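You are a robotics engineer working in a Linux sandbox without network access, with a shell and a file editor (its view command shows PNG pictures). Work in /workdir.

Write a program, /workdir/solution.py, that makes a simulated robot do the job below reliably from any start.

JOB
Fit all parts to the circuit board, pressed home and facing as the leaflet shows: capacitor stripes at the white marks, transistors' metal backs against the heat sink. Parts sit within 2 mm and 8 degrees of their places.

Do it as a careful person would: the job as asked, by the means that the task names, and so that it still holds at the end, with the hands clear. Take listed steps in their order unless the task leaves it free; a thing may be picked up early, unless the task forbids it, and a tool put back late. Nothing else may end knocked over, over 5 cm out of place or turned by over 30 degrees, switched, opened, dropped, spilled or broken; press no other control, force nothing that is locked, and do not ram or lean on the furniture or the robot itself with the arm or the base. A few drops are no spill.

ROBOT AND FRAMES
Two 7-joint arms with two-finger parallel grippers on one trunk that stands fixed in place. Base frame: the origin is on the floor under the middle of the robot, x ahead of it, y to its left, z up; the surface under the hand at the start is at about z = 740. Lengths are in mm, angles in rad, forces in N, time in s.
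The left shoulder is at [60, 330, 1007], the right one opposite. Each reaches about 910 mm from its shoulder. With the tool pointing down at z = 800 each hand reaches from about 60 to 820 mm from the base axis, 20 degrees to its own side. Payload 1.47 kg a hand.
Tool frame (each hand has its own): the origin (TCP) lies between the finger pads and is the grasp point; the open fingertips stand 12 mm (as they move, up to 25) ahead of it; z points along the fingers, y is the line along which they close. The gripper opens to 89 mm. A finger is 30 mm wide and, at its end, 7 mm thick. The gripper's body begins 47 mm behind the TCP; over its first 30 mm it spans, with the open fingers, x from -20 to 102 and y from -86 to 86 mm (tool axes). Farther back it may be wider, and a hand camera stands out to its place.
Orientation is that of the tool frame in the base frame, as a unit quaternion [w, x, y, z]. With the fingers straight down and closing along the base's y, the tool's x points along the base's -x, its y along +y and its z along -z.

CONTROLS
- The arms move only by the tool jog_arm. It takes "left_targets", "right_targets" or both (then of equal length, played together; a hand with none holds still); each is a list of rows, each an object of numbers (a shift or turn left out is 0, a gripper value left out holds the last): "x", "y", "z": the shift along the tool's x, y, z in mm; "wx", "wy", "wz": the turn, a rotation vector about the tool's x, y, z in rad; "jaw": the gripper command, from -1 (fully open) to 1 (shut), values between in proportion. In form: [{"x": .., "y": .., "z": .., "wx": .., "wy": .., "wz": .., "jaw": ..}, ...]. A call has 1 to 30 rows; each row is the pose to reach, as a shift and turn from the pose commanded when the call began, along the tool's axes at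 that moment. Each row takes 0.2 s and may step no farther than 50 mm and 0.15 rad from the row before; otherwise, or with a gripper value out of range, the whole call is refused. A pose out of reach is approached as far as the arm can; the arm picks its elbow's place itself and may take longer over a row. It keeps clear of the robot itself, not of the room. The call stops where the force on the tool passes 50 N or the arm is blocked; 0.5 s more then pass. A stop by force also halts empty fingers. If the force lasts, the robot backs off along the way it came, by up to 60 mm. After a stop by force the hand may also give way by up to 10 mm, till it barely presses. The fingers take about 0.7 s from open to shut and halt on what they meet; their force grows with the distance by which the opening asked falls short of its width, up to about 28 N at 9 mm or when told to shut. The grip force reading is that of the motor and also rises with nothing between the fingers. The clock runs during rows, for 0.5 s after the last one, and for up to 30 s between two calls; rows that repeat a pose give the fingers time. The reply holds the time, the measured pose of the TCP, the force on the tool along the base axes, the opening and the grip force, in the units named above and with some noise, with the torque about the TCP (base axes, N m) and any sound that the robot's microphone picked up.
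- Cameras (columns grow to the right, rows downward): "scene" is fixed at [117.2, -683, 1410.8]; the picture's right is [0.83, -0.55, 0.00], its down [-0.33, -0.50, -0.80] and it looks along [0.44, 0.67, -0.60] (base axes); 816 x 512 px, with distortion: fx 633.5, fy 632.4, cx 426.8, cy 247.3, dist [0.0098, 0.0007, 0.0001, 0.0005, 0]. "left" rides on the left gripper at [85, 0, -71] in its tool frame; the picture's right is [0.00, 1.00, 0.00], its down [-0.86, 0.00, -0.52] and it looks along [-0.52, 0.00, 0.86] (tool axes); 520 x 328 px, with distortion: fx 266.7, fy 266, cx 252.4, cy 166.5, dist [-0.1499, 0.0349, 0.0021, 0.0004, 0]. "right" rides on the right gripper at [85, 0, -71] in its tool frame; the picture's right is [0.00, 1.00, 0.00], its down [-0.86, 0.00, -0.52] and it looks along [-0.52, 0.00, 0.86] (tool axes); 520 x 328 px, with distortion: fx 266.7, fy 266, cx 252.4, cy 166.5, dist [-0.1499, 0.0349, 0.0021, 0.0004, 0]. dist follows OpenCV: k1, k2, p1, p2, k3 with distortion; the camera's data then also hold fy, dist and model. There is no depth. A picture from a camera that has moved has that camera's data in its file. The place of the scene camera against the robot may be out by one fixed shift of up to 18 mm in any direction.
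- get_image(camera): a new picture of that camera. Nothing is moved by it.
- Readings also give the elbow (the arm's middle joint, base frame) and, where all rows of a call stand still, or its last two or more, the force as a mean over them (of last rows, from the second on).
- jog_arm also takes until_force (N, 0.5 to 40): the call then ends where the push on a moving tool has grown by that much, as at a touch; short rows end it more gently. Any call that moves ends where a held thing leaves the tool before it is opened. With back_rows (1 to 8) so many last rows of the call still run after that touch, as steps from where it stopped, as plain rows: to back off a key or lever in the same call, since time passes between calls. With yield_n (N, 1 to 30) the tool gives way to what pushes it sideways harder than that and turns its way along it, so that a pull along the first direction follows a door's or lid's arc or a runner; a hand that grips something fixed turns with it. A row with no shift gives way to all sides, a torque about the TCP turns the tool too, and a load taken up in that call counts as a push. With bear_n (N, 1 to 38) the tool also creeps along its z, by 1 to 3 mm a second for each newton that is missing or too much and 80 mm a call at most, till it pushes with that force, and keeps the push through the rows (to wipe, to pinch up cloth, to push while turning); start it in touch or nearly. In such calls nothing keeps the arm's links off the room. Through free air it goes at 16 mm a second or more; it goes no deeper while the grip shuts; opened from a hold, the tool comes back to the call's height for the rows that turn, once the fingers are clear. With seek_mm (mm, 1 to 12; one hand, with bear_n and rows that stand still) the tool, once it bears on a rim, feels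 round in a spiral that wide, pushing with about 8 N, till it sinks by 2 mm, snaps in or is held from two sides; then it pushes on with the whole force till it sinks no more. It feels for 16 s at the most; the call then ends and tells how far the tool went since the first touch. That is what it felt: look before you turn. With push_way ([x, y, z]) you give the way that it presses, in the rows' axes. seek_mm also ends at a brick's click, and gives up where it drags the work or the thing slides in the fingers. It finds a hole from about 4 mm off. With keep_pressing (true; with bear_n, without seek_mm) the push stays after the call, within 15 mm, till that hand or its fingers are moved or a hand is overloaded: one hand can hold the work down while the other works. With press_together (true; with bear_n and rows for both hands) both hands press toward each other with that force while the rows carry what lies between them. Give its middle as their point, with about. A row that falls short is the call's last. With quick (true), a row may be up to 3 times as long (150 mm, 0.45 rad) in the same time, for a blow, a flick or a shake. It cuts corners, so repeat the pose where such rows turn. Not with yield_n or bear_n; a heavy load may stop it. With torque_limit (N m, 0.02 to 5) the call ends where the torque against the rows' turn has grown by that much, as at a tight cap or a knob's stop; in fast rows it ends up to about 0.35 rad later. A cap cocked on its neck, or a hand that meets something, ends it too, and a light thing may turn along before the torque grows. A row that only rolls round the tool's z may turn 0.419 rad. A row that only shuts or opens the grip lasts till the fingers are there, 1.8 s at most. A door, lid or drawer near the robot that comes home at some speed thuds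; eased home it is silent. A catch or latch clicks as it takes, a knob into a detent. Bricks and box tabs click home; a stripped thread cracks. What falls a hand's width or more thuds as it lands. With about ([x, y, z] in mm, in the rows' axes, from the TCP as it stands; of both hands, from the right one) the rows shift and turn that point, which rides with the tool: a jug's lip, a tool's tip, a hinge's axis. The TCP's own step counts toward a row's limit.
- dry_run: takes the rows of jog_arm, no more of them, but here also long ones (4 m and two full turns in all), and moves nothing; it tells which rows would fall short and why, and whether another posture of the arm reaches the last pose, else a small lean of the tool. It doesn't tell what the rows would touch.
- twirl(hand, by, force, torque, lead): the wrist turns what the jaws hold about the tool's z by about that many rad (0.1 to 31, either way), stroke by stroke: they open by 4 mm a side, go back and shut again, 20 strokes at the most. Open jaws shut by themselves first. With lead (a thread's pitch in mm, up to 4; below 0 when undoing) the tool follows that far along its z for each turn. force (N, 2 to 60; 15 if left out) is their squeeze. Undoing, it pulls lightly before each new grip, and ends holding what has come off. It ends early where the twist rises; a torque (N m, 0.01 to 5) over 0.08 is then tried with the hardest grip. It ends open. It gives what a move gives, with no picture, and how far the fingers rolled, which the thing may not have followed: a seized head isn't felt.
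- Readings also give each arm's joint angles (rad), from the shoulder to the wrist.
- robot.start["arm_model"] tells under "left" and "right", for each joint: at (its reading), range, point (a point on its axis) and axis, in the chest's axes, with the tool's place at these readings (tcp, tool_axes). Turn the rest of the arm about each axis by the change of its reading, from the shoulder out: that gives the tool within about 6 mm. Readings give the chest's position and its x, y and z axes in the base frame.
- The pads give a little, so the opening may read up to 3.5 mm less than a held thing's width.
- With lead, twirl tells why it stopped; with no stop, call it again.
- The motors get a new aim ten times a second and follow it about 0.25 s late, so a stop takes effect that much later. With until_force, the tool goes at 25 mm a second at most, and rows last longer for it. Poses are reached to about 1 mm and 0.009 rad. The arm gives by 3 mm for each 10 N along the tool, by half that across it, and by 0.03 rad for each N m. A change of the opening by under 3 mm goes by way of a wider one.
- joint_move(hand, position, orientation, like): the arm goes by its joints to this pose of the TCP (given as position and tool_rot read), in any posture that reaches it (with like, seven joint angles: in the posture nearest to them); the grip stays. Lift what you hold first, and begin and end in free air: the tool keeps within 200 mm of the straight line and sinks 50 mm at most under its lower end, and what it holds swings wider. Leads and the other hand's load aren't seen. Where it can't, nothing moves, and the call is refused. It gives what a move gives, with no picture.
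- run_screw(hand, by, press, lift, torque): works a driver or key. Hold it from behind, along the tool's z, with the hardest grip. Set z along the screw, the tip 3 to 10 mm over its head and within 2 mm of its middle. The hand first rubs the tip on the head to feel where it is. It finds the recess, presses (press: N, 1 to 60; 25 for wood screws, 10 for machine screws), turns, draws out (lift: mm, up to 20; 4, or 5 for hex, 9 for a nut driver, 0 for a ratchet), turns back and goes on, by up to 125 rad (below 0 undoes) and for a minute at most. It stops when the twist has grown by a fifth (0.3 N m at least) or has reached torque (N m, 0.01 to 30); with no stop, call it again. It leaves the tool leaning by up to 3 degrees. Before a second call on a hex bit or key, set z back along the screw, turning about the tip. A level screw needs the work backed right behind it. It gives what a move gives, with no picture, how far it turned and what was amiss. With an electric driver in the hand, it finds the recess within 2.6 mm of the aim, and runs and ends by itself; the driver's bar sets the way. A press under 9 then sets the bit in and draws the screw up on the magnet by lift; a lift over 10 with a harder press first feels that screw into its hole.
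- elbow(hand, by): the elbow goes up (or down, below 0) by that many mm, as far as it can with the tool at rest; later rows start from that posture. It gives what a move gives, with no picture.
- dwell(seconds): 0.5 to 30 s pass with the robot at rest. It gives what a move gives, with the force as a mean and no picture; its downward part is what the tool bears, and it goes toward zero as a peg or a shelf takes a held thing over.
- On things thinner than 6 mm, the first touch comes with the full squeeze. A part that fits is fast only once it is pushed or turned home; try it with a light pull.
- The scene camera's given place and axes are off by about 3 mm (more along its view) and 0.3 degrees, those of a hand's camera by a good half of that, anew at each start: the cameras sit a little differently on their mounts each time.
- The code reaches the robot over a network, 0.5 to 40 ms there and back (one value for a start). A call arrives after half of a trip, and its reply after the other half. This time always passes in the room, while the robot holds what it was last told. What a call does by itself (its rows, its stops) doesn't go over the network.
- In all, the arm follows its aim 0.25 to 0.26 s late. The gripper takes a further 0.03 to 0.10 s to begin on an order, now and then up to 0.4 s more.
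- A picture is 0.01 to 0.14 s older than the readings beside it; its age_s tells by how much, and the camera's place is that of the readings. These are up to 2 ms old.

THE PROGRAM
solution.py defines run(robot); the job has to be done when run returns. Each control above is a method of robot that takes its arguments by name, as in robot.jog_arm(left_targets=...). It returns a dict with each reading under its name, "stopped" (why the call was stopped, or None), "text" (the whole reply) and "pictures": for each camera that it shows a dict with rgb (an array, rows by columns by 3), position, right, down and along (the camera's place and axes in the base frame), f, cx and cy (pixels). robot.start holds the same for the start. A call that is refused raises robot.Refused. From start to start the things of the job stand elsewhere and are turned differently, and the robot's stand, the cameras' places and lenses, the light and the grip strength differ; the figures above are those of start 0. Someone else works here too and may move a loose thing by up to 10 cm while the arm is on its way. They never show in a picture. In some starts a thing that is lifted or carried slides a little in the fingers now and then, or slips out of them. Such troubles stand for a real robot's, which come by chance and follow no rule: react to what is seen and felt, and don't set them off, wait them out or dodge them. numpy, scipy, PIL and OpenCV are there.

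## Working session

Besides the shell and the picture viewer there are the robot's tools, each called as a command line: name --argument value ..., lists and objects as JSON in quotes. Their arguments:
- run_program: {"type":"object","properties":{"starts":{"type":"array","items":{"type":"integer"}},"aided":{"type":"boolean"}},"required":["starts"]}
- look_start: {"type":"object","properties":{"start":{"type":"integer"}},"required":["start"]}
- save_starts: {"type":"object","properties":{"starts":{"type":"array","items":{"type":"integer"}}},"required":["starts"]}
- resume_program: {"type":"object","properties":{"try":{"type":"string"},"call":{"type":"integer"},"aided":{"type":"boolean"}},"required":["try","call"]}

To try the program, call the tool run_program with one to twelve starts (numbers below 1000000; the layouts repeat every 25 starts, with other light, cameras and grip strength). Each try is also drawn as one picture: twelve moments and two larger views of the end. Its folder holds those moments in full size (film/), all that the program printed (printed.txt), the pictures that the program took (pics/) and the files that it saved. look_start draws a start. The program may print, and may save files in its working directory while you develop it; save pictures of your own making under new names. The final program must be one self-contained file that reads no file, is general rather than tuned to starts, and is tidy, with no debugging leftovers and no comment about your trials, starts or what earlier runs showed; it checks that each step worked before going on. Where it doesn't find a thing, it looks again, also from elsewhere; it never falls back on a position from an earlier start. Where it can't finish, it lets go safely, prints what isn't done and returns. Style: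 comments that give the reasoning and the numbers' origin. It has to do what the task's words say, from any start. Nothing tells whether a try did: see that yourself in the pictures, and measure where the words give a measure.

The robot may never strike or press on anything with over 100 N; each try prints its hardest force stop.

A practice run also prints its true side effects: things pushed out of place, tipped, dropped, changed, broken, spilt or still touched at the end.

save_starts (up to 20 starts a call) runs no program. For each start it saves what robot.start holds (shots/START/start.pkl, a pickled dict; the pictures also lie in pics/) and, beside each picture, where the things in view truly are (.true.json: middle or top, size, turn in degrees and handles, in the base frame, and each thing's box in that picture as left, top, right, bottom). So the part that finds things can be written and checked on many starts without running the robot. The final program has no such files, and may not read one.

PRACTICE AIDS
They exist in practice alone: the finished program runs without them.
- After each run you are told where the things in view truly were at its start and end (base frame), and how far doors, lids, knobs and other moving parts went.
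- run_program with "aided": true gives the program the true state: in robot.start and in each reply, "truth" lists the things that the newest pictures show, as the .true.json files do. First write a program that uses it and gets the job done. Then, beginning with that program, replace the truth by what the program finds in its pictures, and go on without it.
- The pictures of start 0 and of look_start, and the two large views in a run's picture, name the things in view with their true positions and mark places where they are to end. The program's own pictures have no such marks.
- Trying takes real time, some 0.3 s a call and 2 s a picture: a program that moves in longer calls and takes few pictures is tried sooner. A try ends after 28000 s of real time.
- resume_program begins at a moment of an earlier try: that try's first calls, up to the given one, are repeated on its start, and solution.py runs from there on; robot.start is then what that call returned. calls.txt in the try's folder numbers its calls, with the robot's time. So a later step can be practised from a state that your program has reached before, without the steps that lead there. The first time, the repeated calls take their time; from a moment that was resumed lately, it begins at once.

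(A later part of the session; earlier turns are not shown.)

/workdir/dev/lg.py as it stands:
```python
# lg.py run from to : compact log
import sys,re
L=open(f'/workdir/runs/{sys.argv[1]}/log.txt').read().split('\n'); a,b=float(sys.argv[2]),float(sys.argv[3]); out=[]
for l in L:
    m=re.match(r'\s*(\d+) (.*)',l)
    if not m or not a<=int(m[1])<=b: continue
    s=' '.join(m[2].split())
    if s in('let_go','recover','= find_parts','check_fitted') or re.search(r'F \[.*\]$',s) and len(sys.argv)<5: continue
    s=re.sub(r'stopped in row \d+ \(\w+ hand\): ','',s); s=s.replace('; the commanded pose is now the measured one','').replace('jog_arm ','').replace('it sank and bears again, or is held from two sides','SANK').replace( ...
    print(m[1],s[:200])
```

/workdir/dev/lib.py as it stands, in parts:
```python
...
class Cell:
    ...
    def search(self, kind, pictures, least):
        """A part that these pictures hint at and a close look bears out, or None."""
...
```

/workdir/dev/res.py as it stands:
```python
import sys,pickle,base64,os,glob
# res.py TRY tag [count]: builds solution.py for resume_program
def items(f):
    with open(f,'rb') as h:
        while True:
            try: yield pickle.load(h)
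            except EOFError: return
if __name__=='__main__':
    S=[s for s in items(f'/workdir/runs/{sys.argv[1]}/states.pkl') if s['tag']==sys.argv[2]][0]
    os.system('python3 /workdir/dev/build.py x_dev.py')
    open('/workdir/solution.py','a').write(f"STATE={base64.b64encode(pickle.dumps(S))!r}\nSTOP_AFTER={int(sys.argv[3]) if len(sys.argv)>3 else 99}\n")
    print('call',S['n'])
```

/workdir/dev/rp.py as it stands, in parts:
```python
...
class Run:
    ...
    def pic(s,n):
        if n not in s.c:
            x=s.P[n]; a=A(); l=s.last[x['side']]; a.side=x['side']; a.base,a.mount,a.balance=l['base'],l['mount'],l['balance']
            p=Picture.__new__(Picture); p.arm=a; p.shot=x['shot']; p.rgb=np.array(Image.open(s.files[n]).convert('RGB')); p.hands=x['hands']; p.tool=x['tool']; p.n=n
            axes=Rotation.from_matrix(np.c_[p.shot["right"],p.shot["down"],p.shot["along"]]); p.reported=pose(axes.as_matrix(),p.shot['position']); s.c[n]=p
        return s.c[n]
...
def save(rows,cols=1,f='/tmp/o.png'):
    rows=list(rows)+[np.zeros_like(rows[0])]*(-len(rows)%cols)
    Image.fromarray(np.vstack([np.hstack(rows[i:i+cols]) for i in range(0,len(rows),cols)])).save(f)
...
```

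```bash
cd /workdir; python3 dev/lg.py 017_start11 784 905 all | cut -c1-190; python3 dev/lg.py 017_start1 1834 1990 | cut -c1-190
```

```text
784 locate heat sink q1.83 c2.05[2.3 1.7 2.3] o0.64 lead405 d[0.4 -0.5 -0.1] 1.1deg ERR[-0.7 -0.5 -0.3] yaw0 tilt0(1)
784 there q1.82 c2.05[2.3 1.7 2.3] o0.64 lead0 d[0.5 -0.4 -0 ] 0.5deg
784 fill ######## capacitor1 cpu 155 real 1529 call 447
784 look_at capacitor [54 -214 10] z[-0 -0.02 1 ]
804 locate orange fuse q1.70 c2.65[2.7 2.5 2.6] o0.60 lead459 d[-0.4 -0 0.9] 1.6deg ERR[-0.5 -0.4 0.5] yaw0 tilt1(87)
804 locate capacitor q1.33 c2.17[2.2 2.4 1.8] o0.46 lead189 d[0.1 0.8 -0.3] 8.6deg ERR[-0.5 -0.1 0.4] yaw4 tilt1(0)
804 pick_up right w25.0 cost0.6 z[0 0 -1] y[1 -0.3 0 ] tip[0 0 3.3] lean1
809 st True q1.24 c1.76[1.8] o0.44 lead0
815 close_on width 24.4 of 25.0 off [-0.4 1.4 -1.2]
817 #463 DROP [array([49., -215., 3])] [88.5, 0.0] the held thing left the tool;
817 SETBACK it slipped out of the fingers
828 search capacitor 4 pictures 0.9
828 found capacitor [42 -218 10] q1.5 ERR[-0.3 0.6 0.8] yaw2 tilt1(0)
828 look_at capacitor [42 -218 10] z[-0 -0.02 1 ]
840 locate capacitor q1.35 c2.05[2.3 1.8 2 ] o0.47 lead208 d[0.2 0.1 -0.4] 4.5deg ERR[-0.1 0.6 0.3] yaw-2 tilt2(0)
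840 pick_up right w25.0 cost0.7 z[0 -0 -1] y[-0.5 -0.9 0 ] tip[0 -0 3.3] lean2
848 st True q1.23 c2.07[2.1] o0.43 lead0
854 close_on width 24.3 of 25.0 off [-1.3 -0.5 -0.4]
857 #486 DROP [array([37., -226., 3])] [88.5, 0.1] the held thing left the tool;
857 SETBACK it slipped out of the fingers
868 search capacitor 4 pictures 0.9
868 found capacitor [26 -225 10] q1.5 ERR[-0.8 0.7 1.2] yaw4 tilt1(0)
868 look_at capacitor [26 -225 10] z[0.01 -0.02 1 ]
881 locate capacitor q1.28 c2.10[2 1.9 2.3] o0.45 lead279 d[-0.1 -0.3 -1.1] 2.5deg ERR[-0.9 0.4 0.1] yaw2 tilt0(0)
881 pick_up right w25.0 cost0.6 z[0 -0 -1] y[1 0 0] tip[0 -0 3.3] lean0
889 st True q1.38 c1.84[1.8] o0.48 lead0
895 close_on width 24.9 of 25.0 off [0.1 1.7 -2.3]
897 #509 DROP [array([18., -228., 3])] [88.5, 0.0] the held thing left the tool;
897 SETBACK it slipped out of the fingers
1834 locate yellow fuse q1.29 c1.57[1.1 1.8 1.6] o0.45 lead330 d[0 0.3 1.3] 2.0deg ERR[0.1 -0.8 0.8] yaw-0 tilt1(1)
1834 there q1.31 c1.55[1.1 1.8 1.6] o0.46 lead0 d[0 0.2 1.2] 0.8deg
1834 fill ######## orange fuse1 cpu 306 real 3370 call 1002
1834 look_at orange fuse [116 -149 -15] z[1 -0.06 0.07]
1844 locate orange fuse q1.54 c2.61[2.6 2.5 2.6] o0.54 lead752 d[0.1 0.6 0.5] 179.3deg ERR[0.3 -0.3 0.7] yaw0 tilt0(87)
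1844 pick_up right w29.0 cost8.7 z[1 0 0] y[-0 -1 0] tip[2 0 26.5] lean3
1851 st True q1.79 c2.46[2.5] o0.63 lead0
1856 close_on width 29.2 of 29.0 off [0.3 -0.6 0.3]
1860 inspect right
1860 REFUSED joint_move it found no way there; nothing moved [0.15 0.92 -0.04 0.94 0.03 1.23 0.17] [-0.16 0.86 0 1.15 0.52 1.6 1.67] True
1876 fit_in_hand q1.24 c2.18[2 2.2 2.1 2.2] o0.43 lead301 d[-1.8 -0.8 0.3] 1.4deg w29.5 y[0 -1 -0]
1876 inspect ERR[-0.8 -0.5 0.4] yaw-0 tilt2(58)
1876 hand_over from right w8.6 cost7.1 z[0 -1 0] y[-1 0 0] tip[0 -1.5 -8.5] at [30 195 67]
1889 close_on width 6.9 of 8.6 off [-0.4 0.8 -0.1]
1895 inspect left
1912 fit_in_hand q1.30 c1.94[2.6 1.7 1.9 1.6] o0.45 lead204 d[1.9 1.5 0.9] 0.4deg w7.2 y[-1 -0 0.01]
1912 inspect ERR[2.8 -0.1 1.4] yaw-0 tilt-1(128)
1912 hand_over from left w8.6 cost3.3 z[0 -0 -1] y[-1 -0 0] tip[0 -0 9] at [-10 202 88]
1929 close_on width 8.5 of 8.6 off [0.1 0.9 0.6]
1936 inspect right
1951 fit_in_hand q1.04 c1.70[0.5 1.6 2.2 1.9] o0.36 lead262 d[0.1 0.8 -1.1] 1.2deg w8.8 y[-1 -0 0]
1951 inspect ERR[-2.2 -0.1 0.1] yaw-1 tilt1(39)
1951 press_home right lean1
1962 #1074 right F [-1.0, -0.1, 1.0] w 8.5 [-49.1 -44.1 20.3] FORCE
1981 press_home False [-2.5 0.2 47.4] 0.4deg
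1981 inspect right
```

```bash
cd /workdir/dev; export OMP_NUM_THREADS=1 OPENBLAS_NUM_THREADS=1; python3 - <<'E'
from rp import *
r=Run('017_start11')
ns=[n for n,p in r.P.items() if p['now']=='capacitor1'][:11]
print([(n,r.P[n]['stage'][-1]) for n in ns])
ims=[r.pic(n).rgb for n in (ns[0],ns[1],ns[2],ns[3],ns[8],ns[9])]
save(ims,3)
E
```

```text
[(451, 'look_at'), (453, 'look_at'), (455, 'look_at'), (458, 'still_there'), (466, 'next_part'), (468, 'next_part'), (470, 'next_part'), (472, 'next_part'), (474, 'look_at'), (476, 'look_at'), (478, 'look_at')]
```

View /tmp/o.png

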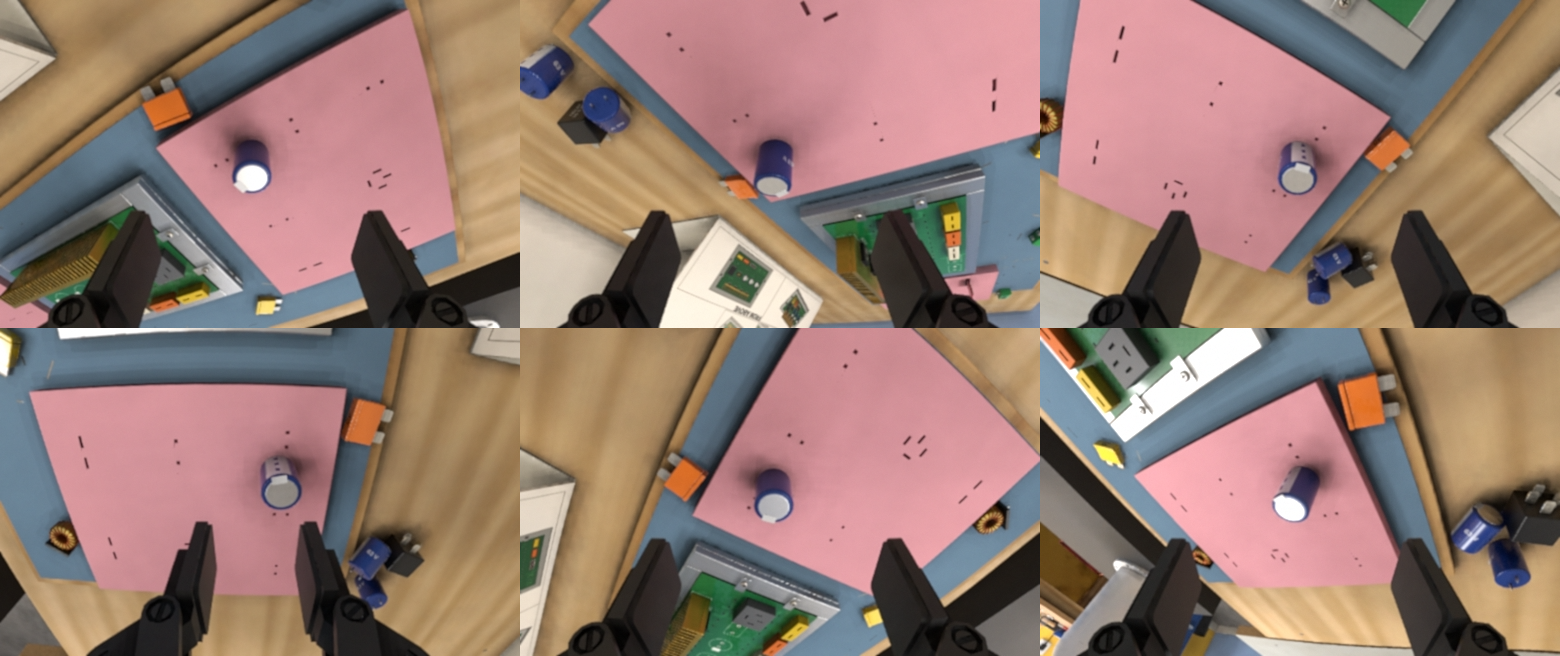

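```bash
cd /workdir/dev; cat > drops.py <<'E'
import sys,re,glob
for f in sorted(glob.glob(f'/workdir/runs/{sys.argv[1]}_*/log.txt')):
    now=''; held=0; n=0; out=[]; t0=None; g=''; w=''
    for l in open(f):
        s=' '.join(l.split()); t=s.split()[0] if s else ''
        if not t.isdigit(): continue
        t=int(t); m=re.search(r'#### ([a-z ]+\d)',s)
        if m: now=m[1][:5]+m[1][-1]
        if re.match(r'\d+ (pick_up|hand_over)',s): gg=re.search(r'w\S+ cost\S+',s)[0]+' '+re.search(r'tip\[.*?\]',s)[0].replace('. ',' ').replace('.]',']').replace('[ ','[')
        if re.match(r'\d+ (pick_up|hand_over|inspect|press_home|lay_down)',s): st=s.split()[1]
        if '= close_on' in s:
            if t0 is not None: held+=t-t0
            t0=t; g=gg; w=s.split()[4]; n+=1; first=st
        if ('press_home True' in s or 'lay_down' in s) and t0 is not None: held+=t-t0; t0=None
        if 'DROP' in s:
            out.append(f"   {t} {now} {st} +{t-(t0 or t)}s {s.split()[2][:5]} {g} w{w} at{re.search(r'array.(.*?\])',s)[1].replace('.','').replace(' ','')}")
            if t0 is not None: held+=t-t0; t0=None
    print(f.split('/')[3],'grasps',n,'held',held,'s drops',len(out))
    if len(sys.argv)>2 and f.split('/')[3].split('start')[1] in sys.argv[2:]: print('\n'.join(out))
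E
python3 drops.py 017 2 3 5 6 7 9 10; python3 drops.py 016 22 18
```

```text
017_start0 grasps 26 held 951 s drops 0
017_start1 grasps 38 held 2175 s drops 0
017_start10 grasps 29 held 1199 s drops 4
   632 capac1 press_home +31s joint w25.0 cost4.3 tip[-0 -0 24] w24.5 at[4,174,3]
   1056 relay1 inspect +13s joint w27.4 cost4.3 tip[-7.3 0 -5.5] w27.9 at[27,-245,3]
   1110 relay1 inspect +14s joint w27.4 cost4.6 tip[0 0 7] w27.8 at[40,-250,3]
   1474 termi1 press_home +40s jog_a w26.0 cost4.1 tip[-0.8 0 13.7] w26.1 at[-54,88,10]
017_start11 grasps 50 held 739 s drops 39
017_start12 grasps 25 held 966 s drops 0
017_start2 grasps 29 held 1312 s drops 3
   883 relay1 inspect +16s joint w27.4 cost0.5 tip[0 -0 3.5] w28.1 at[-10,-194,3]
   1210 termi1 hand_over +26s joint w26.0 cost5.0 tip[3 0 -8.5] w25.9 at[40,250,3]
   1428 termi2 inspect +42s joint w26.0 cost4.3 tip[-0.8 0 13.7] w25.9 at[-11,193,3]
017_start3 grasps 52 held 3025 s drops 14
   158 trans1 press_home +22s joint w5.0 cost0.7 tip[0 -0 8.5] w5.2 at[54,177,3]
   216 trans1 hand_over +27s joint w16.0 cost6.7 tip[-0.2 0 -5 ] w16.3 at[41,195,3]
   266 trans1 inspect +12s joint w16.0 cost6.7 tip[-0.2 0 -5 ] w16.2 at[25,244,3]
   308 trans1 inspect +6s joint w16.0 cost6.3 tip[0.9 0 -5 ] w16.3 at[57,250,3]
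   355 trans1 inspect +15s joint w16.0 cost6.4 tip[0.9 0 -5 ] w16.0 at[55,239,3]
   1885 relay1 inspect +40s joint w27.4 cost0.5 tip[0 -0 3.5] w27.9 at[40,-256,3]
   2145 relay1 lay_down +0s joint w27.4 cost3.4 tip[0 0 12.5] w27.9 at[-93,290,3]
   2196 relay1 hand_over +21s joint w27.4 cost4.3 tip[0 7.3 -5.5] w28.0 at[33,250,3]
   2272 relay1 inspect +8s joint w27.4 cost3.6 tip[-0 0 15.5] w27.9 at[24,227,3]
   2521 relay1 inspect +14s joint w27.4 cost0.5 tip[0 0 3.5] w27.9 at[41,-257,3]
   2607 relay1 hand_over +21s jog_a w27.4 cost4.4 tip[7.3 0 -5.5] w28.3 at[40,-251,3]
   3711 choke1 inspect +18s joint w12.6 cost3.4 tip[0 -0 16.5] w13.3 at[40,-251,3]
   3999 choke1 inspect +42s joint w12.6 cost3.4 tip[0 -0 16.5] w13.5 at[40,-251,3]
   4087 choke1 inspect +17s joint w12.6 cost3.3 tip[0 -0 10.3] w13.5 at[40,-251,3]
017_start4 grasps 21 held 801 s drops 0
017_start5 grasps 42 held 3227 s drops 12
   135 trans1 pick_up +3s jog_a w5.0 cost0.7 tip[0 -0 8.5] w5.0 at[-19,236,3]
   956 relay1 inspect +59s joint w27.4 cost0.5 tip[0 -0 3.5] w27.9 at[-9,-196,3]
   1522 relay1 inspect +10s joint w27.4 cost2.0 tip[0 -0 3.5] w28.2 at[40,250,3]
   1778 relay1 press_home +78s jog_a w27.4 cost3.4 tip[-0 0 12.5] w27.7 at[-2,-82,20]
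   1865 relay1 inspect +8s joint w27.4 cost7.1 tip[-1.7 0 13.9] w27.9 at[39,196,3]
   2760 relay1 inspect +147s joint w27.4 cost3.5 tip[0 -0 3.5] w28.6 at[40,-197,3]
   2976 choke1 press_home +158s joint w12.6 cost3.3 tip[0 -0 13.5] w13.1 at[40,-197,3]
   3557 choke1 pick_up +3s jog_a w26.0 cost10.6 tip[4 0 -5.5] w24.0 at[40,-197,3]
   3735 choke1 inspect +116s joint w12.6 cost3.4 tip[0 -0 16.5] w13.4 at[40,-197,3]
   3866 choke1 inspect +61s joint w12.6 cost3.4 tip[0 -0 16.5] w13.0 at[40,-197,3]
   3914 choke1 inspect +13s joint w26.0 cost4.6 tip[-4 0 -5.5] w24.2 at[40,-197,3]
   4496 choke1 press_home +171s joint w12.6 cost3.3 tip[0 -0 13.5] w13.2 at[40,-197,3]
017_start6 grasps 26 held 993 s drops 2
   579 capac1 inspect +11s joint w25.0 cost3.4 tip[0 0 15] w24.7 at[39,-252,3]
   2538 termi2 inspect +14s joint w26.0 cost4.8 tip[-10.5 0 11.1] w25.9 at[32,198,3]
017_start7 grasps 20 held 1163 s drops 2
   524 heat 1 press_home +55s joint w19.4 cost4.2 tip[0 0 28.6] w19.9 at[-143,-328,-9]
   1227 relay1 press_home +164s joint w27.4 cost3.5 tip[0 0 15.5] w28.0 at[-145,209,-9]
017_start9 grasps 14 held 553 s drops 3
   912 relay1 press_home +20s joint w27.4 cost1.0 tip[-1.5 0 6.8] w27.9 at[-7,-128,-9]
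   953 relay1 inspect +8s joint w27.4 cost1.9 tip[0 -1.5 6.8] w28.2 at[36,-240,3]
   1076 relay1 inspect +58s joint w27.4 cost3.8 tip[0 0 15.5] w28.4 at[2,-178,3]
016_start1 grasps 24 held 922 s drops 0
016_start14 grasps 30 held 1122 s drops 0
016_start17 grasps 25 held 945 s drops 0
016_start18 grasps 25 held 1321 s drops 0

016_start22 grasps 30 held 1651 s drops 0

016_start8 grasps 24 held 869 s drops 0
```

```bash
cd /workdir; python3 dev/lg.py 017_start6 1150 1300 | cut -c1-170; echo ...;  python3 dev/lg.py 017_start6 1300 2330 | grep -v -E "overview|locate (cap|term|oran|yell|logi|relay)" | cut -c1-150 | awk 'NR<26 || NR>60' | head -70
```

```text
1164 search choke 18 pictures 0.9
1164 found choke [216 -138 -16] q1.2 ERR[0.1 0.5 1.5] yaw-85 tilt14(86)
1164 look_at choke [216 -138 -16] z[-0.92 0.36 -0.17]
1182 locate choke q1.40 c2.16[1.7 2.4 2.1] o0.49 lead190 d[-0.4 1.2 3 ] 48.3deg ERR[-0.8 0.6 3.5] yaw-51 tilt1(86)
1182 pick_up right w12.6 cost4.8 z[0 -0.5 -0.9] y[1 0 0] tip[0 -0.2 16.4] lean57
1189 st True q0.79 c1.56[1.6] o0.28 lead0
1190 #652 right F [1.3, -0.7, 2.5] w 26.3 [152.5 -104 39.9] FORCE
1194 SETBACK the fingers met something on their way
1194 look_at choke [216 -137 -13] z[-0.8 0.59 0.05]
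1206 locate choke q0.86 c1.30[2.1 0.8 1 ] o0.30 lead88 d[2.8 0.3 -4.9] 52.2deg ERR[2.3 1.5 -0.9] yaw-84 tilt9(86)
1219 locate choke q0.78 c1.41[2 0.9 0.9 1.9] o0.27 lead72 d[2.6 0.4 -4.5] 60.0deg ERR[2.1 1.5 -0.5] yaw-83 tilt7(86)
1234 search choke 4 pictures 0.9
1234 found choke [216 -137 -16] q1.4 ERR[-0.5 -0.2 0.4] yaw-14 tilt-1(86)
1234 look_at choke [216 -137 -16] z[-0.8 0.59 0.09]
1247 locate choke q0.78 c1.28[1 0.8 2 ] o0.28 lead114 d[1.6 0.9 -0.9] 57.1deg ERR[1.8 2.1 -0.7] yaw-66 tilt-3(86)
1262 locate choke q0.78 c1.26[0.9 1.8 0.8 1.5] o0.28 lead20 d[4.7 1 -6.1] 73.5deg ERR[5 3.2 -4.1] yaw-67 tilt20(86)
1262 overview left
1292 overview right
...
1319 search choke 18 pictures 0.9
1319 found choke [217 -137 -17] q1.0 ERR[0.8 0.6 0.4] yaw86 tilt8(86)
1319 look_at choke [217 -137 -17] z[-0.87 0.49 -0.08]
1344 locate choke q0.77 c1.20[0.8 1.9 0.9] o0.29 lead44 d[1.9 0.4 -3.6] 41.1deg ERR[3.4 2.7 -3.4] yaw-62 tilt7(86)
1357 locate choke q0.77 c1.27[0.8 1.6 0.9 1.6] o0.28 lead58 d[2.8 0.4 -3.6] 61.8deg ERR[4.2 2.9 -3.7] yaw-57 tilt2(86)
1408 found terminal [-157 393 -24] q1.8 ERR[0 0.3 -0.6] yaw-0 tilt-0(90)
1408 found terminal [150 270 -18] q1.7 ERR[0.1 -0.8 0.3] yaw-0 tilt-1(53)
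1408 found yellow fuse [128 -239 -15] q1.8
1408 found orange fuse [44 -398 -26] q1.8 ERR[-0.9 -0.3 -0.3] yaw-0 tilt-1(87)
1408 found logic card [-71 185 7] q1.9 ERR[-0.9 -0.4 1.1] yaw-1 tilt3(0)
1408 found choke [216 -137 -16] q1.6 ERR[-0.9 -0.2 0.5] yaw84 tilt4(86)
1408 take_stock MISSING
1408 look_at choke [216 -137 -16] z[-0.78 0.62 -0 ]
1432 locate choke q0.69 c1.15[1.7 0.8 0.9] o0.28 lead20 d[4.2 0.7 -4.1] 81.7deg ERR[4.2 3.2 -2.8] yaw-60 tilt14(86)
1445 locate choke q0.66 c1.18[0.8 1 0.8 2.1] o0.26 lead22 d[1.7 1.1 0.2] 61.4deg ERR[1.4 1.9 0.8] yaw-78 tilt5(86)
1460 search choke 4 pictures 0.9
1460 found choke [216 -138 -17] q1.5 ERR[-0.6 -0.2 -0.7] yaw-16 tilt-0(86)
1460 look_at choke [216 -138 -17] z[-0.8 0.59 0.08]
1474 locate choke q0.81 c1.30[1 0.8 2.2] o0.29 lead105 d[3.4 1.3 -2 ] 58.0deg ERR[3.2 1.9 -1.6] yaw-86 tilt14(86)
1488 locate choke q0.69 c1.13[0.8 1.9 0.8 1 ] o0.28 lead70 d[3.1 1.3 -1.3] 69.5deg ERR[3.3 3.1 -1.8] yaw-62 tilt3(86)
1488 found choke [62 -49 17] q0.7 ERR[-158.2 92.1 29.9] yaw-60 tilt-72(86)
1488 look_at choke [62 -49 17] z[0.14 -0.19 0.97]
1504 locate none
1553 search choke 18 pictures 0.9
1553 found choke [216 -137 -17] q1.6 ERR[-0.2 0.1 0.1] yaw-39 tilt-0(86)
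1971 found yellow fuse [128 -239 -14] q1.6 ERR[-0.7 -0.9 0.7] yaw0 tilt-0(87)
1971 found orange fuse [44 -398 -25] q1.7 ERR[-0.7 0.1 1.2] yaw-1 tilt-1(87)
1971 found logic card [-71 185 5] q1.7 ERR[0.2 -0.3 -0.3] yaw0 tilt2(0)
1971 found choke [216 -137 -17] q1.2 ERR[-0.2 1.1 0.2] yaw-69 tilt3(86)
1971 take_stock MISSING
1971 look_at choke [216 -137 -17] z[-0.95 0.31 0.02]
2007 locate choke q0.63 c1.14[1.6 0.7 1.1] o0.25 lead22 d[4.6 -0.1 -5 ] 61.9deg ERR[4.5 2.3 -3.5] yaw-60 tilt20(86)
2020 locate choke q0.64 c1.12[2 0.7 0.9 0.7] o0.26 lead31 d[2.3 1.6 0.9] 43.1deg ERR[1.8 2.1 0.8] yaw-79 tilt-0(86)
2033 search choke 4 pictures 0.65
2033 found choke [216 -138 -17] q1.4 ERR[-0.5 -0.6 -0.2] yaw-25 tilt1(86)
2033 look_at choke [216 -138 -17] z[-0.8 0.6 0.05]
2047 locate choke q0.59 c1.05[0.9 0.8 1.4] o0.26 lead69 d[1.6 0.6 -0.4] 72.4deg ERR[1.8 1.7 -1.2] yaw-64 tilt-7(86)
2061 locate choke q0.58 c1.07[0.8 1.7 0.8 1 ] o0.25 lead24 d[2.5 1.1 -1.5] 58.9deg ERR[2 0.6 -1.3] yaw89 tilt6(86)
2119 search choke 18 pictures 0.65
2119 found choke [216 -137 -16] q1.3 ERR[-0 0.5 0.2] yaw-87 tilt-0(86)
2119 look_at choke [216 -137 -16] z[-0.81 0.58 0.07]
2135 locate choke q0.78 c1.32[1 0.9 2.2] o0.27 lead37 d[0.9 0.3 -0.2] 13.4deg ERR[1.3 1.5 0.7] yaw-82 tilt8(86)
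2150 locate choke q0.64 c1.10[1 0.8 1.9 0.7] o0.27 lead6 d[0.8 -0.1 0.7] 34.8deg ERR[1.5 2.9 0.2] yaw-49 tilt-10(86)
2150 search choke 18 pictures 0.65
2150 found choke [216 -137 -17] q1.2 ERR[-0.1 1.1 0.2] yaw-78 tilt6(86)
2150 look_at choke [216 -137 -17] z[-0.95 0.32 -0.04]
2187 locate choke q0.87 c1.61[1.5 2.2 1.1] o0.30 lead225 d[2.3 0.2 -1.5] 13.6deg ERR[2.1 1.3 -0.5] yaw89 tilt15(86)
2203 locate choke q0.81 c1.28[1.1 1.6 0.6 1.7] o0.29 lead37 d[5.2 -0.3 -3.7] 44.3deg ERR[5.3 1.9 -3.4] yaw-60 tilt6(86)
2203 pick_up right w27.0 cost12.6 z[1 -0.2 0 ] y[-0.2 -1 0 ] tip[2.1 -0.5 24.8] lean12
2213 st True q0.77 c1.29[1.3] o0.27 lead0
2223 SETBACK the fingers did not close on it as they should
2223 look_at choke [221 -138 -21] z[-1 0.09 -0.04]
2237 locate choke q0.65 c1.14[1.1 0.7 1.5] o0.26 lead44 d[-3.2 0.5 0.2] 16.0deg ERR[3.9 2.4 -2.5] yaw-84 tilt16(86)
2249 locate choke q0.96 c1.74[1.2 1.2 2.3 2.3] o0.33 lead143 d[-3.5 0.6 0.8] 31.7deg ERR[3.6 1.8 -1.5] yaw72 tilt20(86)
2249 pick_up right w12.6 cost9.2 z[0 -0.9 0.5] y[1 0 0] tip[0 10.3 25.9] lean35
2260 st True q0.44 c0.88[0.9] o0.24 lead0
2266 close_on width 13.4 of 12.6 off [0.4 -0.3 -1.5]
2269 inspect right
2282 fit_in_hand q1.49 c1.56[1.6 0.7 2 1.9] o0.52 lead330 d[1.4 -0.8 -5 ] 16.3deg w13.5 y[1 -0 0]
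2282 inspect ERR[0.8 -1.1 0.5] yaw7 tilt6(65)
2282 hand_over from right w26.0 cost7.7 z[0.9 0 0.5] y[-0 -1 0] tip[9.5 0 -7.2] at [49 -191 107]
2298 close_on width 23.9 of 26.0 off [-0.4 0.4 -0.3]
2305 inspect left
2324 fit_in_hand q1.10 c1.74[1.4 1.9 1.7 1.9] o0.39 lead489 d[2 -1.5 -0.9] 15.2deg w24.2 y[-0.21 -0.97 -0.15]
2324 inspect ERR[-1.3 -0.4 2.3] yaw-14 tilt1(135)
2324 hand_over from left w12.6 cost3.3 z[0 -0 -1] y[-1 -0 0] tip[0 -0 13.5] at [37 -181 88]
```

```bash
cd /workdir; python3 dev/lg.py 017_start1 98 230 | cut -c1-170; python3 dev/lg.py 017_start1 560 640 | cut -c1-170;  python3 dev/lg.py 017_start5 4470 4600 all | cut -c1-170; grep -a -h REFUSED runs/017_start*/log.txt | sed -E 's/^ *[0-9]+ +//; s/\[.*\]//' | sort | uniq -c | cut -c1-200
```

```text
98 find_leaflet [231 -74 -30] 4.13
98 found heat sink [172 227 -20] q1.5 ERR[-0.3 -0.5 0.5] yaw-0 tilt1(90)
98 found capacitor [60 -190 9] q1.6 ERR[0.2 0.1 0.6] yaw2 tilt2(0)
98 found capacitor [104 -410 -18] q1.7 ERR[1 -0.3 -0.3] yaw0 tilt-2(90)
98 found capacitor [61 -250 7] q1.6 ERR[0.6 0.3 -1.5] yaw7 tilt1(0)
98 found terminal [-96 120 -12] q1.4 ERR[0.5 0.1 -0 ] yaw180 tilt-3(90)
98 found terminal [-173 294 -13] q1.4 ERR[0.1 0.6 -1 ] yaw179 tilt2(90)
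98 found yellow fuse [-148 54 -15] q1.8 ERR[-0.7 -0.8 0.1] yaw0 tilt1(87)
98 found orange fuse [116 -149 -15] q1.6 ERR[0.1 0.1 -0.4] yaw-1 tilt0(87)
98 found logic card [-71 185 5] q1.5 ERR[-0.8 0.1 -0.1] yaw0 tilt2(0)
98 found choke [-119 -247 -2] q1.7 ERR[0.4 0.3 0.2] yaw1 tilt1(61)
98 found relay [121 -259 2] q1.6 ERR[0.7 -0.2 -0.5] yaw-2 tilt1(0)
98 found transistor [-5 181 7] q1.6 ERR[0.5 0.2 -0 ] yaw1 tilt4(0)
98 found transistor [-5 325 7] q1.4 ERR[0.2 0.5 0.4] yaw-1 tilt3(0)
98 found transistor [-6 277 8] q1.3 ERR[-0.7 0.3 0.5] yaw-1 tilt2(0)
98 found transistor [-5 229 7] q1.0 ERR[-0.2 0.6 -0 ] yaw2 tilt4(0)
98 take_stock MISSING
98 fill ######## transistor1 cpu 106 real 551 call 68
98 look_at transistor [-5 181 7] z[-0.06 -0.04 1 ]
136 locate logic card q1.38 c2.03[2.3 2.2 1.5] o0.48 lead955 d[0.3 -0.2 0.4] 1.7deg ERR[-0.4 -0.1 0.3] yaw-0 tilt0(0)
136 locate transistor q1.54 c0.53[1.2 1 -0.2] o0.55 lead196 d[0.5 -0.3 0.8] 3.6deg ERR[0.6 0.3 0.8] yaw0 tilt2(0)
136 locate transistor q1.31 c0.70[-0.4 0.8 1.5] o0.46 lead172 d[-0.9 -0.2 1.1] 4.7deg ERR[-0.8 -0.2 1 ] yaw-1 tilt0(0)
136 pick_up right w5.0 cost1.0 z[0 0.3 -1 ] y[1 0 0] tip[0 2.1 10.6] lean15
147 st True q1.54 c1.22[1.2] o0.54 lead0
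153 close_on width 5.3 of 5.0 off [-0.8 -0.6 1.4]
156 inspect right
170 fit_in_hand q0.43 c0.28[1.7 -0.6 0 -0.3] o0.22 lead0 d[0.4 -0.3 -5.5] 1.8deg w4.8 y[1 -0 -0]
170 SETBACK it can't be made out in the fingers
170 inspect right
183 fit_in_hand q0.58 c0.45[1.2 0.4 0.4 -0.3] o0.24 lead36 d[1.2 -0.5 -4.3] 6.3deg w4.8 y[1 -0 -0]
183 SETBACK it can't be made out in the fingers
183 inspect right
199 fit_in_hand q0.76 c0.62[1.7 -0.2 0.6 0.4] o0.27 lead57 d[2.9 -0.5 1.6] 4.4deg w4.8 y[1 0 0]
199 inspect ERR[-4.2 -5.3 0.6] yaw-2 tilt3(51)
199 press_home right lean17
211 #118 right F [-0.4, 0.0, 0.7] w 4.5 [39 54 12.4] FORCE
219 #119 right F [1.1, 0.3, -0.1] w 4.5 [36.2 56.1 4.3] heard: snap SANK
219 press_home True [-2.1 2.1 4.3] 1.3deg
230 locate transistor q1.41 c1.25[2.1 0.7 1 ] o0.50 lead81 d[0.2 -0.9 -2.1] 6.7deg ERR[1.3 -0.9 -2 ] yaw1 tilt5(2)
230 there q1.37 c1.23[1.8 0.7 1.2] o0.48 lead0 d[-0 -0.4 0.3] 2.9deg
230 fill ######## transistor2 cpu 116 real 723 call 128
230 look_at transistor [-5 325 7] z[-0.05 -0.01 1 ]
571 fit_in_hand q0.53 c0.07[0.6 0.3 -0.4 -0.3] o0.30 lead44 d[2.7 -0.1 -14.1] 2.7deg w5.0 y[-1 0 0.01]
571 SETBACK it can't be made out in the fingers
571 inspect right
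586 fit_in_hand q1.27 c0.40[0.9 -0.2 -0.1 -0.1] o0.49 lead6 d[1.3 0.7 -0.7] 175.7deg w5.0 y[-1 -0 0.01]
586 inspect ERR[1.6 -17.6 18.8] yaw1 tilt101(43)
586 lay_down
596 #335 right F [-0.7, 0.0, 0.7] w 5.3 [-71.3 -306.1 43.9] FORCE
600 look_at transistor [-72 -306 30] z[-0 -0 -1]
609 locate transistor q1.67 c1.55[1.6 1.5 1.4] o0.59 lead419 d[21.3 -0 -34.8] 89.6deg ERR[0.1 -0.1 -0 ] yaw-0 tilt1(90)
609 SETBACK no hand can get at it
609 look_at transistor [-50 -306 -5] z[0.95 0.31 -0.01]
624 locate transistor q1.68 c1.62[1.7 1.2 1.7] o0.59 lead396 d[0.2 0.2 1.1] 10.0deg ERR[0.3 -0 0.8] yaw0 tilt-2(90)
624 pick_up right w16.0 cost10.5 z[1 0 0] y[-0 -1 0] tip[0.2 0 -5 ] lean3
629 st True q1.78 c1.57[1.6] o0.62 lead0
634 close_on width 15.7 of 16.0 off [-0.1 0.6 -0.4]
638 inspect right
4472 #2220 left F [-2.8, -0.1, 10.1] w 13.2 [-1.9 -41.1 6.6]
4473 #2221 left F [0.3, -0.3, -0.7] w 13.2 [-1.2 -36.8 45.9]
4473 press_home False [0.8 3.2 45.9] 1.1deg
4473 inspect left
4490 fit_in_hand q1.41 c1.69[1.2 1.8 1.7 1.7] o0.49 lead496 d[-1 -0.1 -0.3] 1.5deg w13.5 y[1 0 -0]
4490 inspect ERR[0.2 0.5 0.4] yaw-1 tilt1(38)
4490 press_home left lean1
4494 #2235 joint_move left F [0.3, 0.7, -0.2] w 13.2 [-145.5 310.5 211.9]
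4496 #2236 joint_move DROP [array([40., -197., 3]), array([-30., 140., -9])] [0.0, 88.1] stopped (left hand): the held thing left the tool; the comma
4496 SETBACK it slipped out of the fingers
     46 REFUSED joint_move it found no way there; nothing moved  True
```

```bash
cd /workdir; wc -l src/*.py dev/x_dev.py; cat src/m0*.py src/m1*.py
```

```text
   168 src/m0_geometry.py
    63 src/m1_bench.py
   242 src/m2_parts.py
   179 src/m3_picture.py
   411 src/m4_fit.py
   330 src/m5_arm.py
   199 src/m6_cell.py
   251 src/m7_plan.py
   331 src/m8_job.py
   132 dev/x_dev.py
  2306 total
"""Fits the fourteen loose parts to the controller board, in the leaflet's order.

Each arm first calibrates its camera on the board's solder rings; from then on all is
reckoned in the board's frame (origin in the middle of its top face, x away from the
robot, y to the left, z up; mm and rad). Parts are found by fitting solid models to
several pictures. A part is picked up, measured in the fingers by the other hand's
camera, passed to the other hand if it is held the wrong way for fitting, pressed home
and looked at once more. Sizes and colours were measured in the hand cameras' pictures.
"""
import contextlib
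import copy
import functools
import itertools

import cv2
import numpy as np
from scipy.sparse.csgraph import dijkstra
from scipy.spatial.transform import Rotation

cv2.setNumThreads(1)
inv = np.linalg.inv
norm = np.linalg.norm
rad = np.radians
X, Y, Z = np.eye(3)
DOWN = np.diag([-1.0, 1.0, -1.0])  # the tool's axes with the fingers straight down
RANDOM = np.random.default_rng(0)


class Setback(Exception):
    """A step did not work; the part has to be looked for again."""


class NoWay(Setback):
    """An arm can't get to a pose. Nothing was touched, so another pose may be tried."""


# ---------------------------------------------------------------- geometry

def unit(v):
    v = np.asarray(v, float)
    return v / (norm(v, axis=-1, keepdims=True) + 1e-12)


def cross(a, b):
    """np.cross along the last axis, without its overhead."""
    return a[..., [1, 2, 0]] * b[..., [2, 0, 1]] - a[..., [2, 0, 1]] * b[..., [1, 2, 0]]


def turn(vector):
    """Rotation matrices from rotation vectors."""
    vector = np.array(vector, float)
    return Rotation.from_rotvec(vector.reshape(-1, 3)).as_matrix().reshape(vector.shape + (3,))


def angle(R):
    """By how much rotation matrices (or poses) turn."""
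    return np.arccos(np.clip((R[..., 0, 0] + R[..., 1, 1] + R[..., 2, 2] - 1) / 2, -1, 1))


def pose(R=np.eye(3), p=(0, 0, 0)):
    """4 x 4 poses from rotations and positions; either may be a stack."""
    R, p = np.asarray(R, float), np.asarray(p, float)
    T = np.zeros(np.broadcast_shapes(R.shape[:-2], p.shape[:-1]) + (4, 4))
    T[..., :3, :3], T[..., :3, 3], T[..., 3, 3] = R, p, 1
    return T


def shift(p):
    return pose(p=p)


def apply(T, points):
    """Points of a pose's own frame, in the frame that the pose is given in."""
    points = np.asarray(points, float)
    place = T[..., :3, 3] if points.ndim == 1 else T[..., None, :3, 3]
    return points @ T[..., :3, :3].swapaxes(-1, -2) + place


def facing(z, x):
    """The rotation with this z axis and an x axis as near to x as can be."""
    z = unit(z)
    y = unit(np.cross(z, x))
    return np.stack([np.cross(y, z), y, z], -1)


def compass(azimuth, elevation=0.0):
    azimuth, elevation = np.broadcast_arrays(azimuth, elevation)
    flat = np.cos(elevation)
    return np.stack([flat * np.cos(azimuth), flat * np.sin(azimuth), np.sin(elevation)], -1)


def box(x, y, z, stuff=0):
    """A box from its three ranges: a pose whose last row holds half sizes and a material."""
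    ends = np.array([x, y, z], float)
    b = shift(ends.mean(1))
    b[3] = *abs(ends[:, 1] - ends[:, 0]) / 2, stuff
    return b


def placed(T, boxes):
    """Boxes moved by a pose, or by each of a stack of poses."""
    out = np.empty(np.broadcast_shapes(T.shape[:-2] + (1, 4, 4), boxes.shape))
    out[..., :3, :] = T[..., None, :3, :3] @ boxes[..., :3, :]
    out[..., :3, 3] += T[..., None, :3, 3]
    out[..., 3, :] = boxes[..., 3, :]
    return out


def gaps(A, B, far=30.0):
    """For each set of boxes in the stack A, its least gap to the boxes B (up to far).

    B is one set or a stack like A. The gap is the widest one along the fifteen
    separating axes: never more than the true distance, and below 0 on overlap.
    """
    most = max(1, 100000 // max(1, A.shape[1] * B.shape[-3] + 10))
    if len(A) > most:  # in portions, to keep the memory small
        return np.concatenate([gaps(A[k:k + most], B if B.ndim == 3 else B[k:k + most], far)
                               for k in range(0, len(A), most)])
    least = np.full(len(A), float(far))
    span_a, span_b = ((abs(S[..., :3, :3]) @ S[..., 3, :3, None])[..., 0] for S in (A, B))
    near = True
    for k in range(3):
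        apart = abs(A[..., :, None, k, 3] - B[..., None, :, k, 3])
        near = near & (apart - span_a[..., :, None, k] - span_b[..., None, :, k] < far)
    n, i, j = np.nonzero(near)
    a, b = A[n, i], B[j] if B.ndim == 3 else B[n, j]
    C = a[:, :3, :3].swapaxes(1, 2) @ b[:, :3, :3]
    t = (b[:, None, :3, 3] - a[:, None, :3, 3]) @ a[:, :3, :3]
    own, other = np.broadcast_to(np.eye(3), C.shape), C.swapaxes(1, 2)
    crossed = unit(np.cross(own[:, :, None], other[:, None]).reshape(-1, 9, 3) + 1e-7)
    axes = np.concatenate([own, other, crossed], 1)
    wide = (abs(axes @ t.swapaxes(1, 2)) - abs(axes) @ a[:, 3, :3, None]
            - abs(axes @ C) @ b[:, 3, :3, None])
    np.minimum.at(least, n, wide.max((1, 2)))
    return least


def cast(eye, rays, boxes):
    """How far unit rays from eye go till they meet a box (10 m at most), and that box's material."""
    rays, depth, stuff = np.float32(rays.T), np.full(len(rays), 1e4, np.float32), np.zeros(len(rays), int)
    for b in np.float32(boxes):
        to, reach = b[:3, 3] - np.float32(eye), norm(b[3, :3])
        k = np.flatnonzero(to @ rays > (np.sqrt(to @ to - reach ** 2) if to @ to > reach ** 2 else -np.inf))
        if len(k):
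            slope = 1 / (b[:3, :3].T @ rays[:, k] + 1e-9)
            middle, half = (to @ b[:3, :3])[:, None] * slope, b[3, :3, None] * abs(slope)
            enter, leave = (middle - half).max(0), (middle + half).min(0)
            hit = (enter < leave) & (enter > 0) & (enter < depth[k])
            depth[k[hit]], stuff[k[hit]] = enter[hit], b[3, 3]
    return depth, stuff


def gauss_newton(residuals, x, rounds=4):
    for _ in range(rounds):
        r = residuals(x)
        J = np.array([(residuals(x + 1e-3 * e) - r) / 1e-3 for e in np.eye(len(x))]).T
        x = x - np.linalg.lstsq(J, r, rcond=None)[0]
    return x


def spread_out(features, cost, count, taken=(), enough=1.0):
    """Indices of cheap candidates whose features differ from each other's and from those taken."""
    chosen, taken = [], list(taken)
    for _ in range(min(count, len(cost))):
        apart = np.min([norm(features - t, axis=1) for t in taken] + [np.full(len(cost), enough)], 0)
        chosen.append(int(np.argmax(apart - 0.25 * cost)))
        taken.append(features[chosen[-1]])
    return chosen


# ---------------------------------------------------------------- the bench

(UNKNOWN, WOOD, MAT, FOAM, PCB, STEEL, BLACK, METAL, WHITE, BLUE, GREEN, RED, YELLOW, ORANGE,
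 COPPER, GOLD, FINS, PRINT, PIN, FINGER, GILT) = range(21)

TABLE_HEIGHT = 740.0  # in the base frame, from the task
TABLE, MAT_TOP, FOAM_TOP = -30.0, -19.0, -7.0  # heights against the board's top face
FOAM_PADS = [np.array([-10.0, y, FOAM_TOP]) for y in (248, -248)]

BENCH = np.array([
    box((-235, 600), (-900, 900), (-90, TABLE), WOOD),
    box((-205, 135), (-360, 360), (-40, MAT_TOP - 0.5), WOOD),  # the tray under the mat
    box((-195, 125), (-350, 350), (-40, MAT_TOP), MAT),
    box((-115, 95), (153, 343), (-40, FOAM_TOP), FOAM),
    box((-115, 95), (-343, -153), (-40, FOAM_TOP), FOAM),
    box((-80, 80), (-124, 124), (-40, -0.1), STEEL),  # the fixture
    box((-65, 65), (-105, 105), (-40, 0), PCB),
    *(box(x, (s * 102, s * 121), (-40, 5), STEEL) for x in ((-33, -23), (21, 31)) for s in (1, -1)),  # its clamps
    box((-18, 14), (-98, -66), (-5, 10.5), STEEL),  # the relay's socket
    box((-55.5, -44.5), (-18, 22), (-5, 8.5), WHITE),  # the card's slot
    box((-56.5, -43.5), (-60.5, -27.5), (-5, 10.5), ORANGE),  # the fuse holders
    box((-56.5, -43.5), (-99.5, -66.5), (-5, 10.5), YELLOW)])

ROOM = np.array([
    box((-1500, 600), (625, 700), (-90, 900)), box((430, 600), (-900, 700), (-90, 900)),  # walls
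    box((-1500, -440), (575, 700), (200, 900)),  # the hooks of the pegboard beside the left elbow
    box((-350, 600), (-1500, -760), (-90, 280))])  # the things on the next bench

LOOSE_LAYER = box((-235, 300), (-560, 560), (TABLE, 22))[None]  # where a part may be that has not been seen

# The solder rings (x, y, outer radius): heat sink, transistors, capacitors, choke, terminals.
RINGS = np.array([(52, y, 3.0) for y in (64, -64)]
                 + [(38.35, y + d, 2.1) for y in (54, 18, -18, -54) for d in (5.45, 0, -5.45)]
                 + [(-2, y + d, 2.2) for y in (80, 40, 0) for d in (5, -5)]
                 + [(-2, -40 + d, 2.3) for d in (8, -8)]
                 + [(-52, y + d, 2.3) for y in (84, 48) for d in (6.5, -6.5)])
RING_POINTS = RINGS * [1, 1, 0]

# The leaflet is a sheet 420 wide that leans back by 30 degrees from its foot.
LEAFLET_LEAN = turn(rad(30) * Y)
LEAFLET = np.concatenate([placed(pose(LEAFLET_LEAN), box((0, 5), (-210, 210), (0, 310), WHITE)[None]),
                          box((0, 190), (-210, 210), (0, 2), WHITE)[None]])


def height_map():
    """The bench's height at each whole mm, from -500 to 500 both ways."""
    heights = np.full((1001, 1001), TABLE, np.float32)
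    for b in BENCH[1:]:
        (i0, j0), (i1, j1) = (np.int32(500 + b[:2, 3] + s * b[3, :2]) for s in (-1, 1))
        heights[i0:i1, j0:j1] = np.maximum(heights[i0:i1, j0:j1], b[2, 3] + b[3, 2])
    return cv2.erode(heights, np.ones((5, 5), np.uint8))  # steps are known to 2 mm only


HEIGHTS = height_map()
RIMS = cv2.dilate(HEIGHTS, np.ones((19, 19), np.uint8))  # the highest within 7 mm


def support(points, heights=HEIGHTS):
    """The height of the bench under these points."""
    at = np.clip(points[..., :2] + 500, 0, 1000).astype(int)
    return heights[at[..., 0], at[..., 1]]
```

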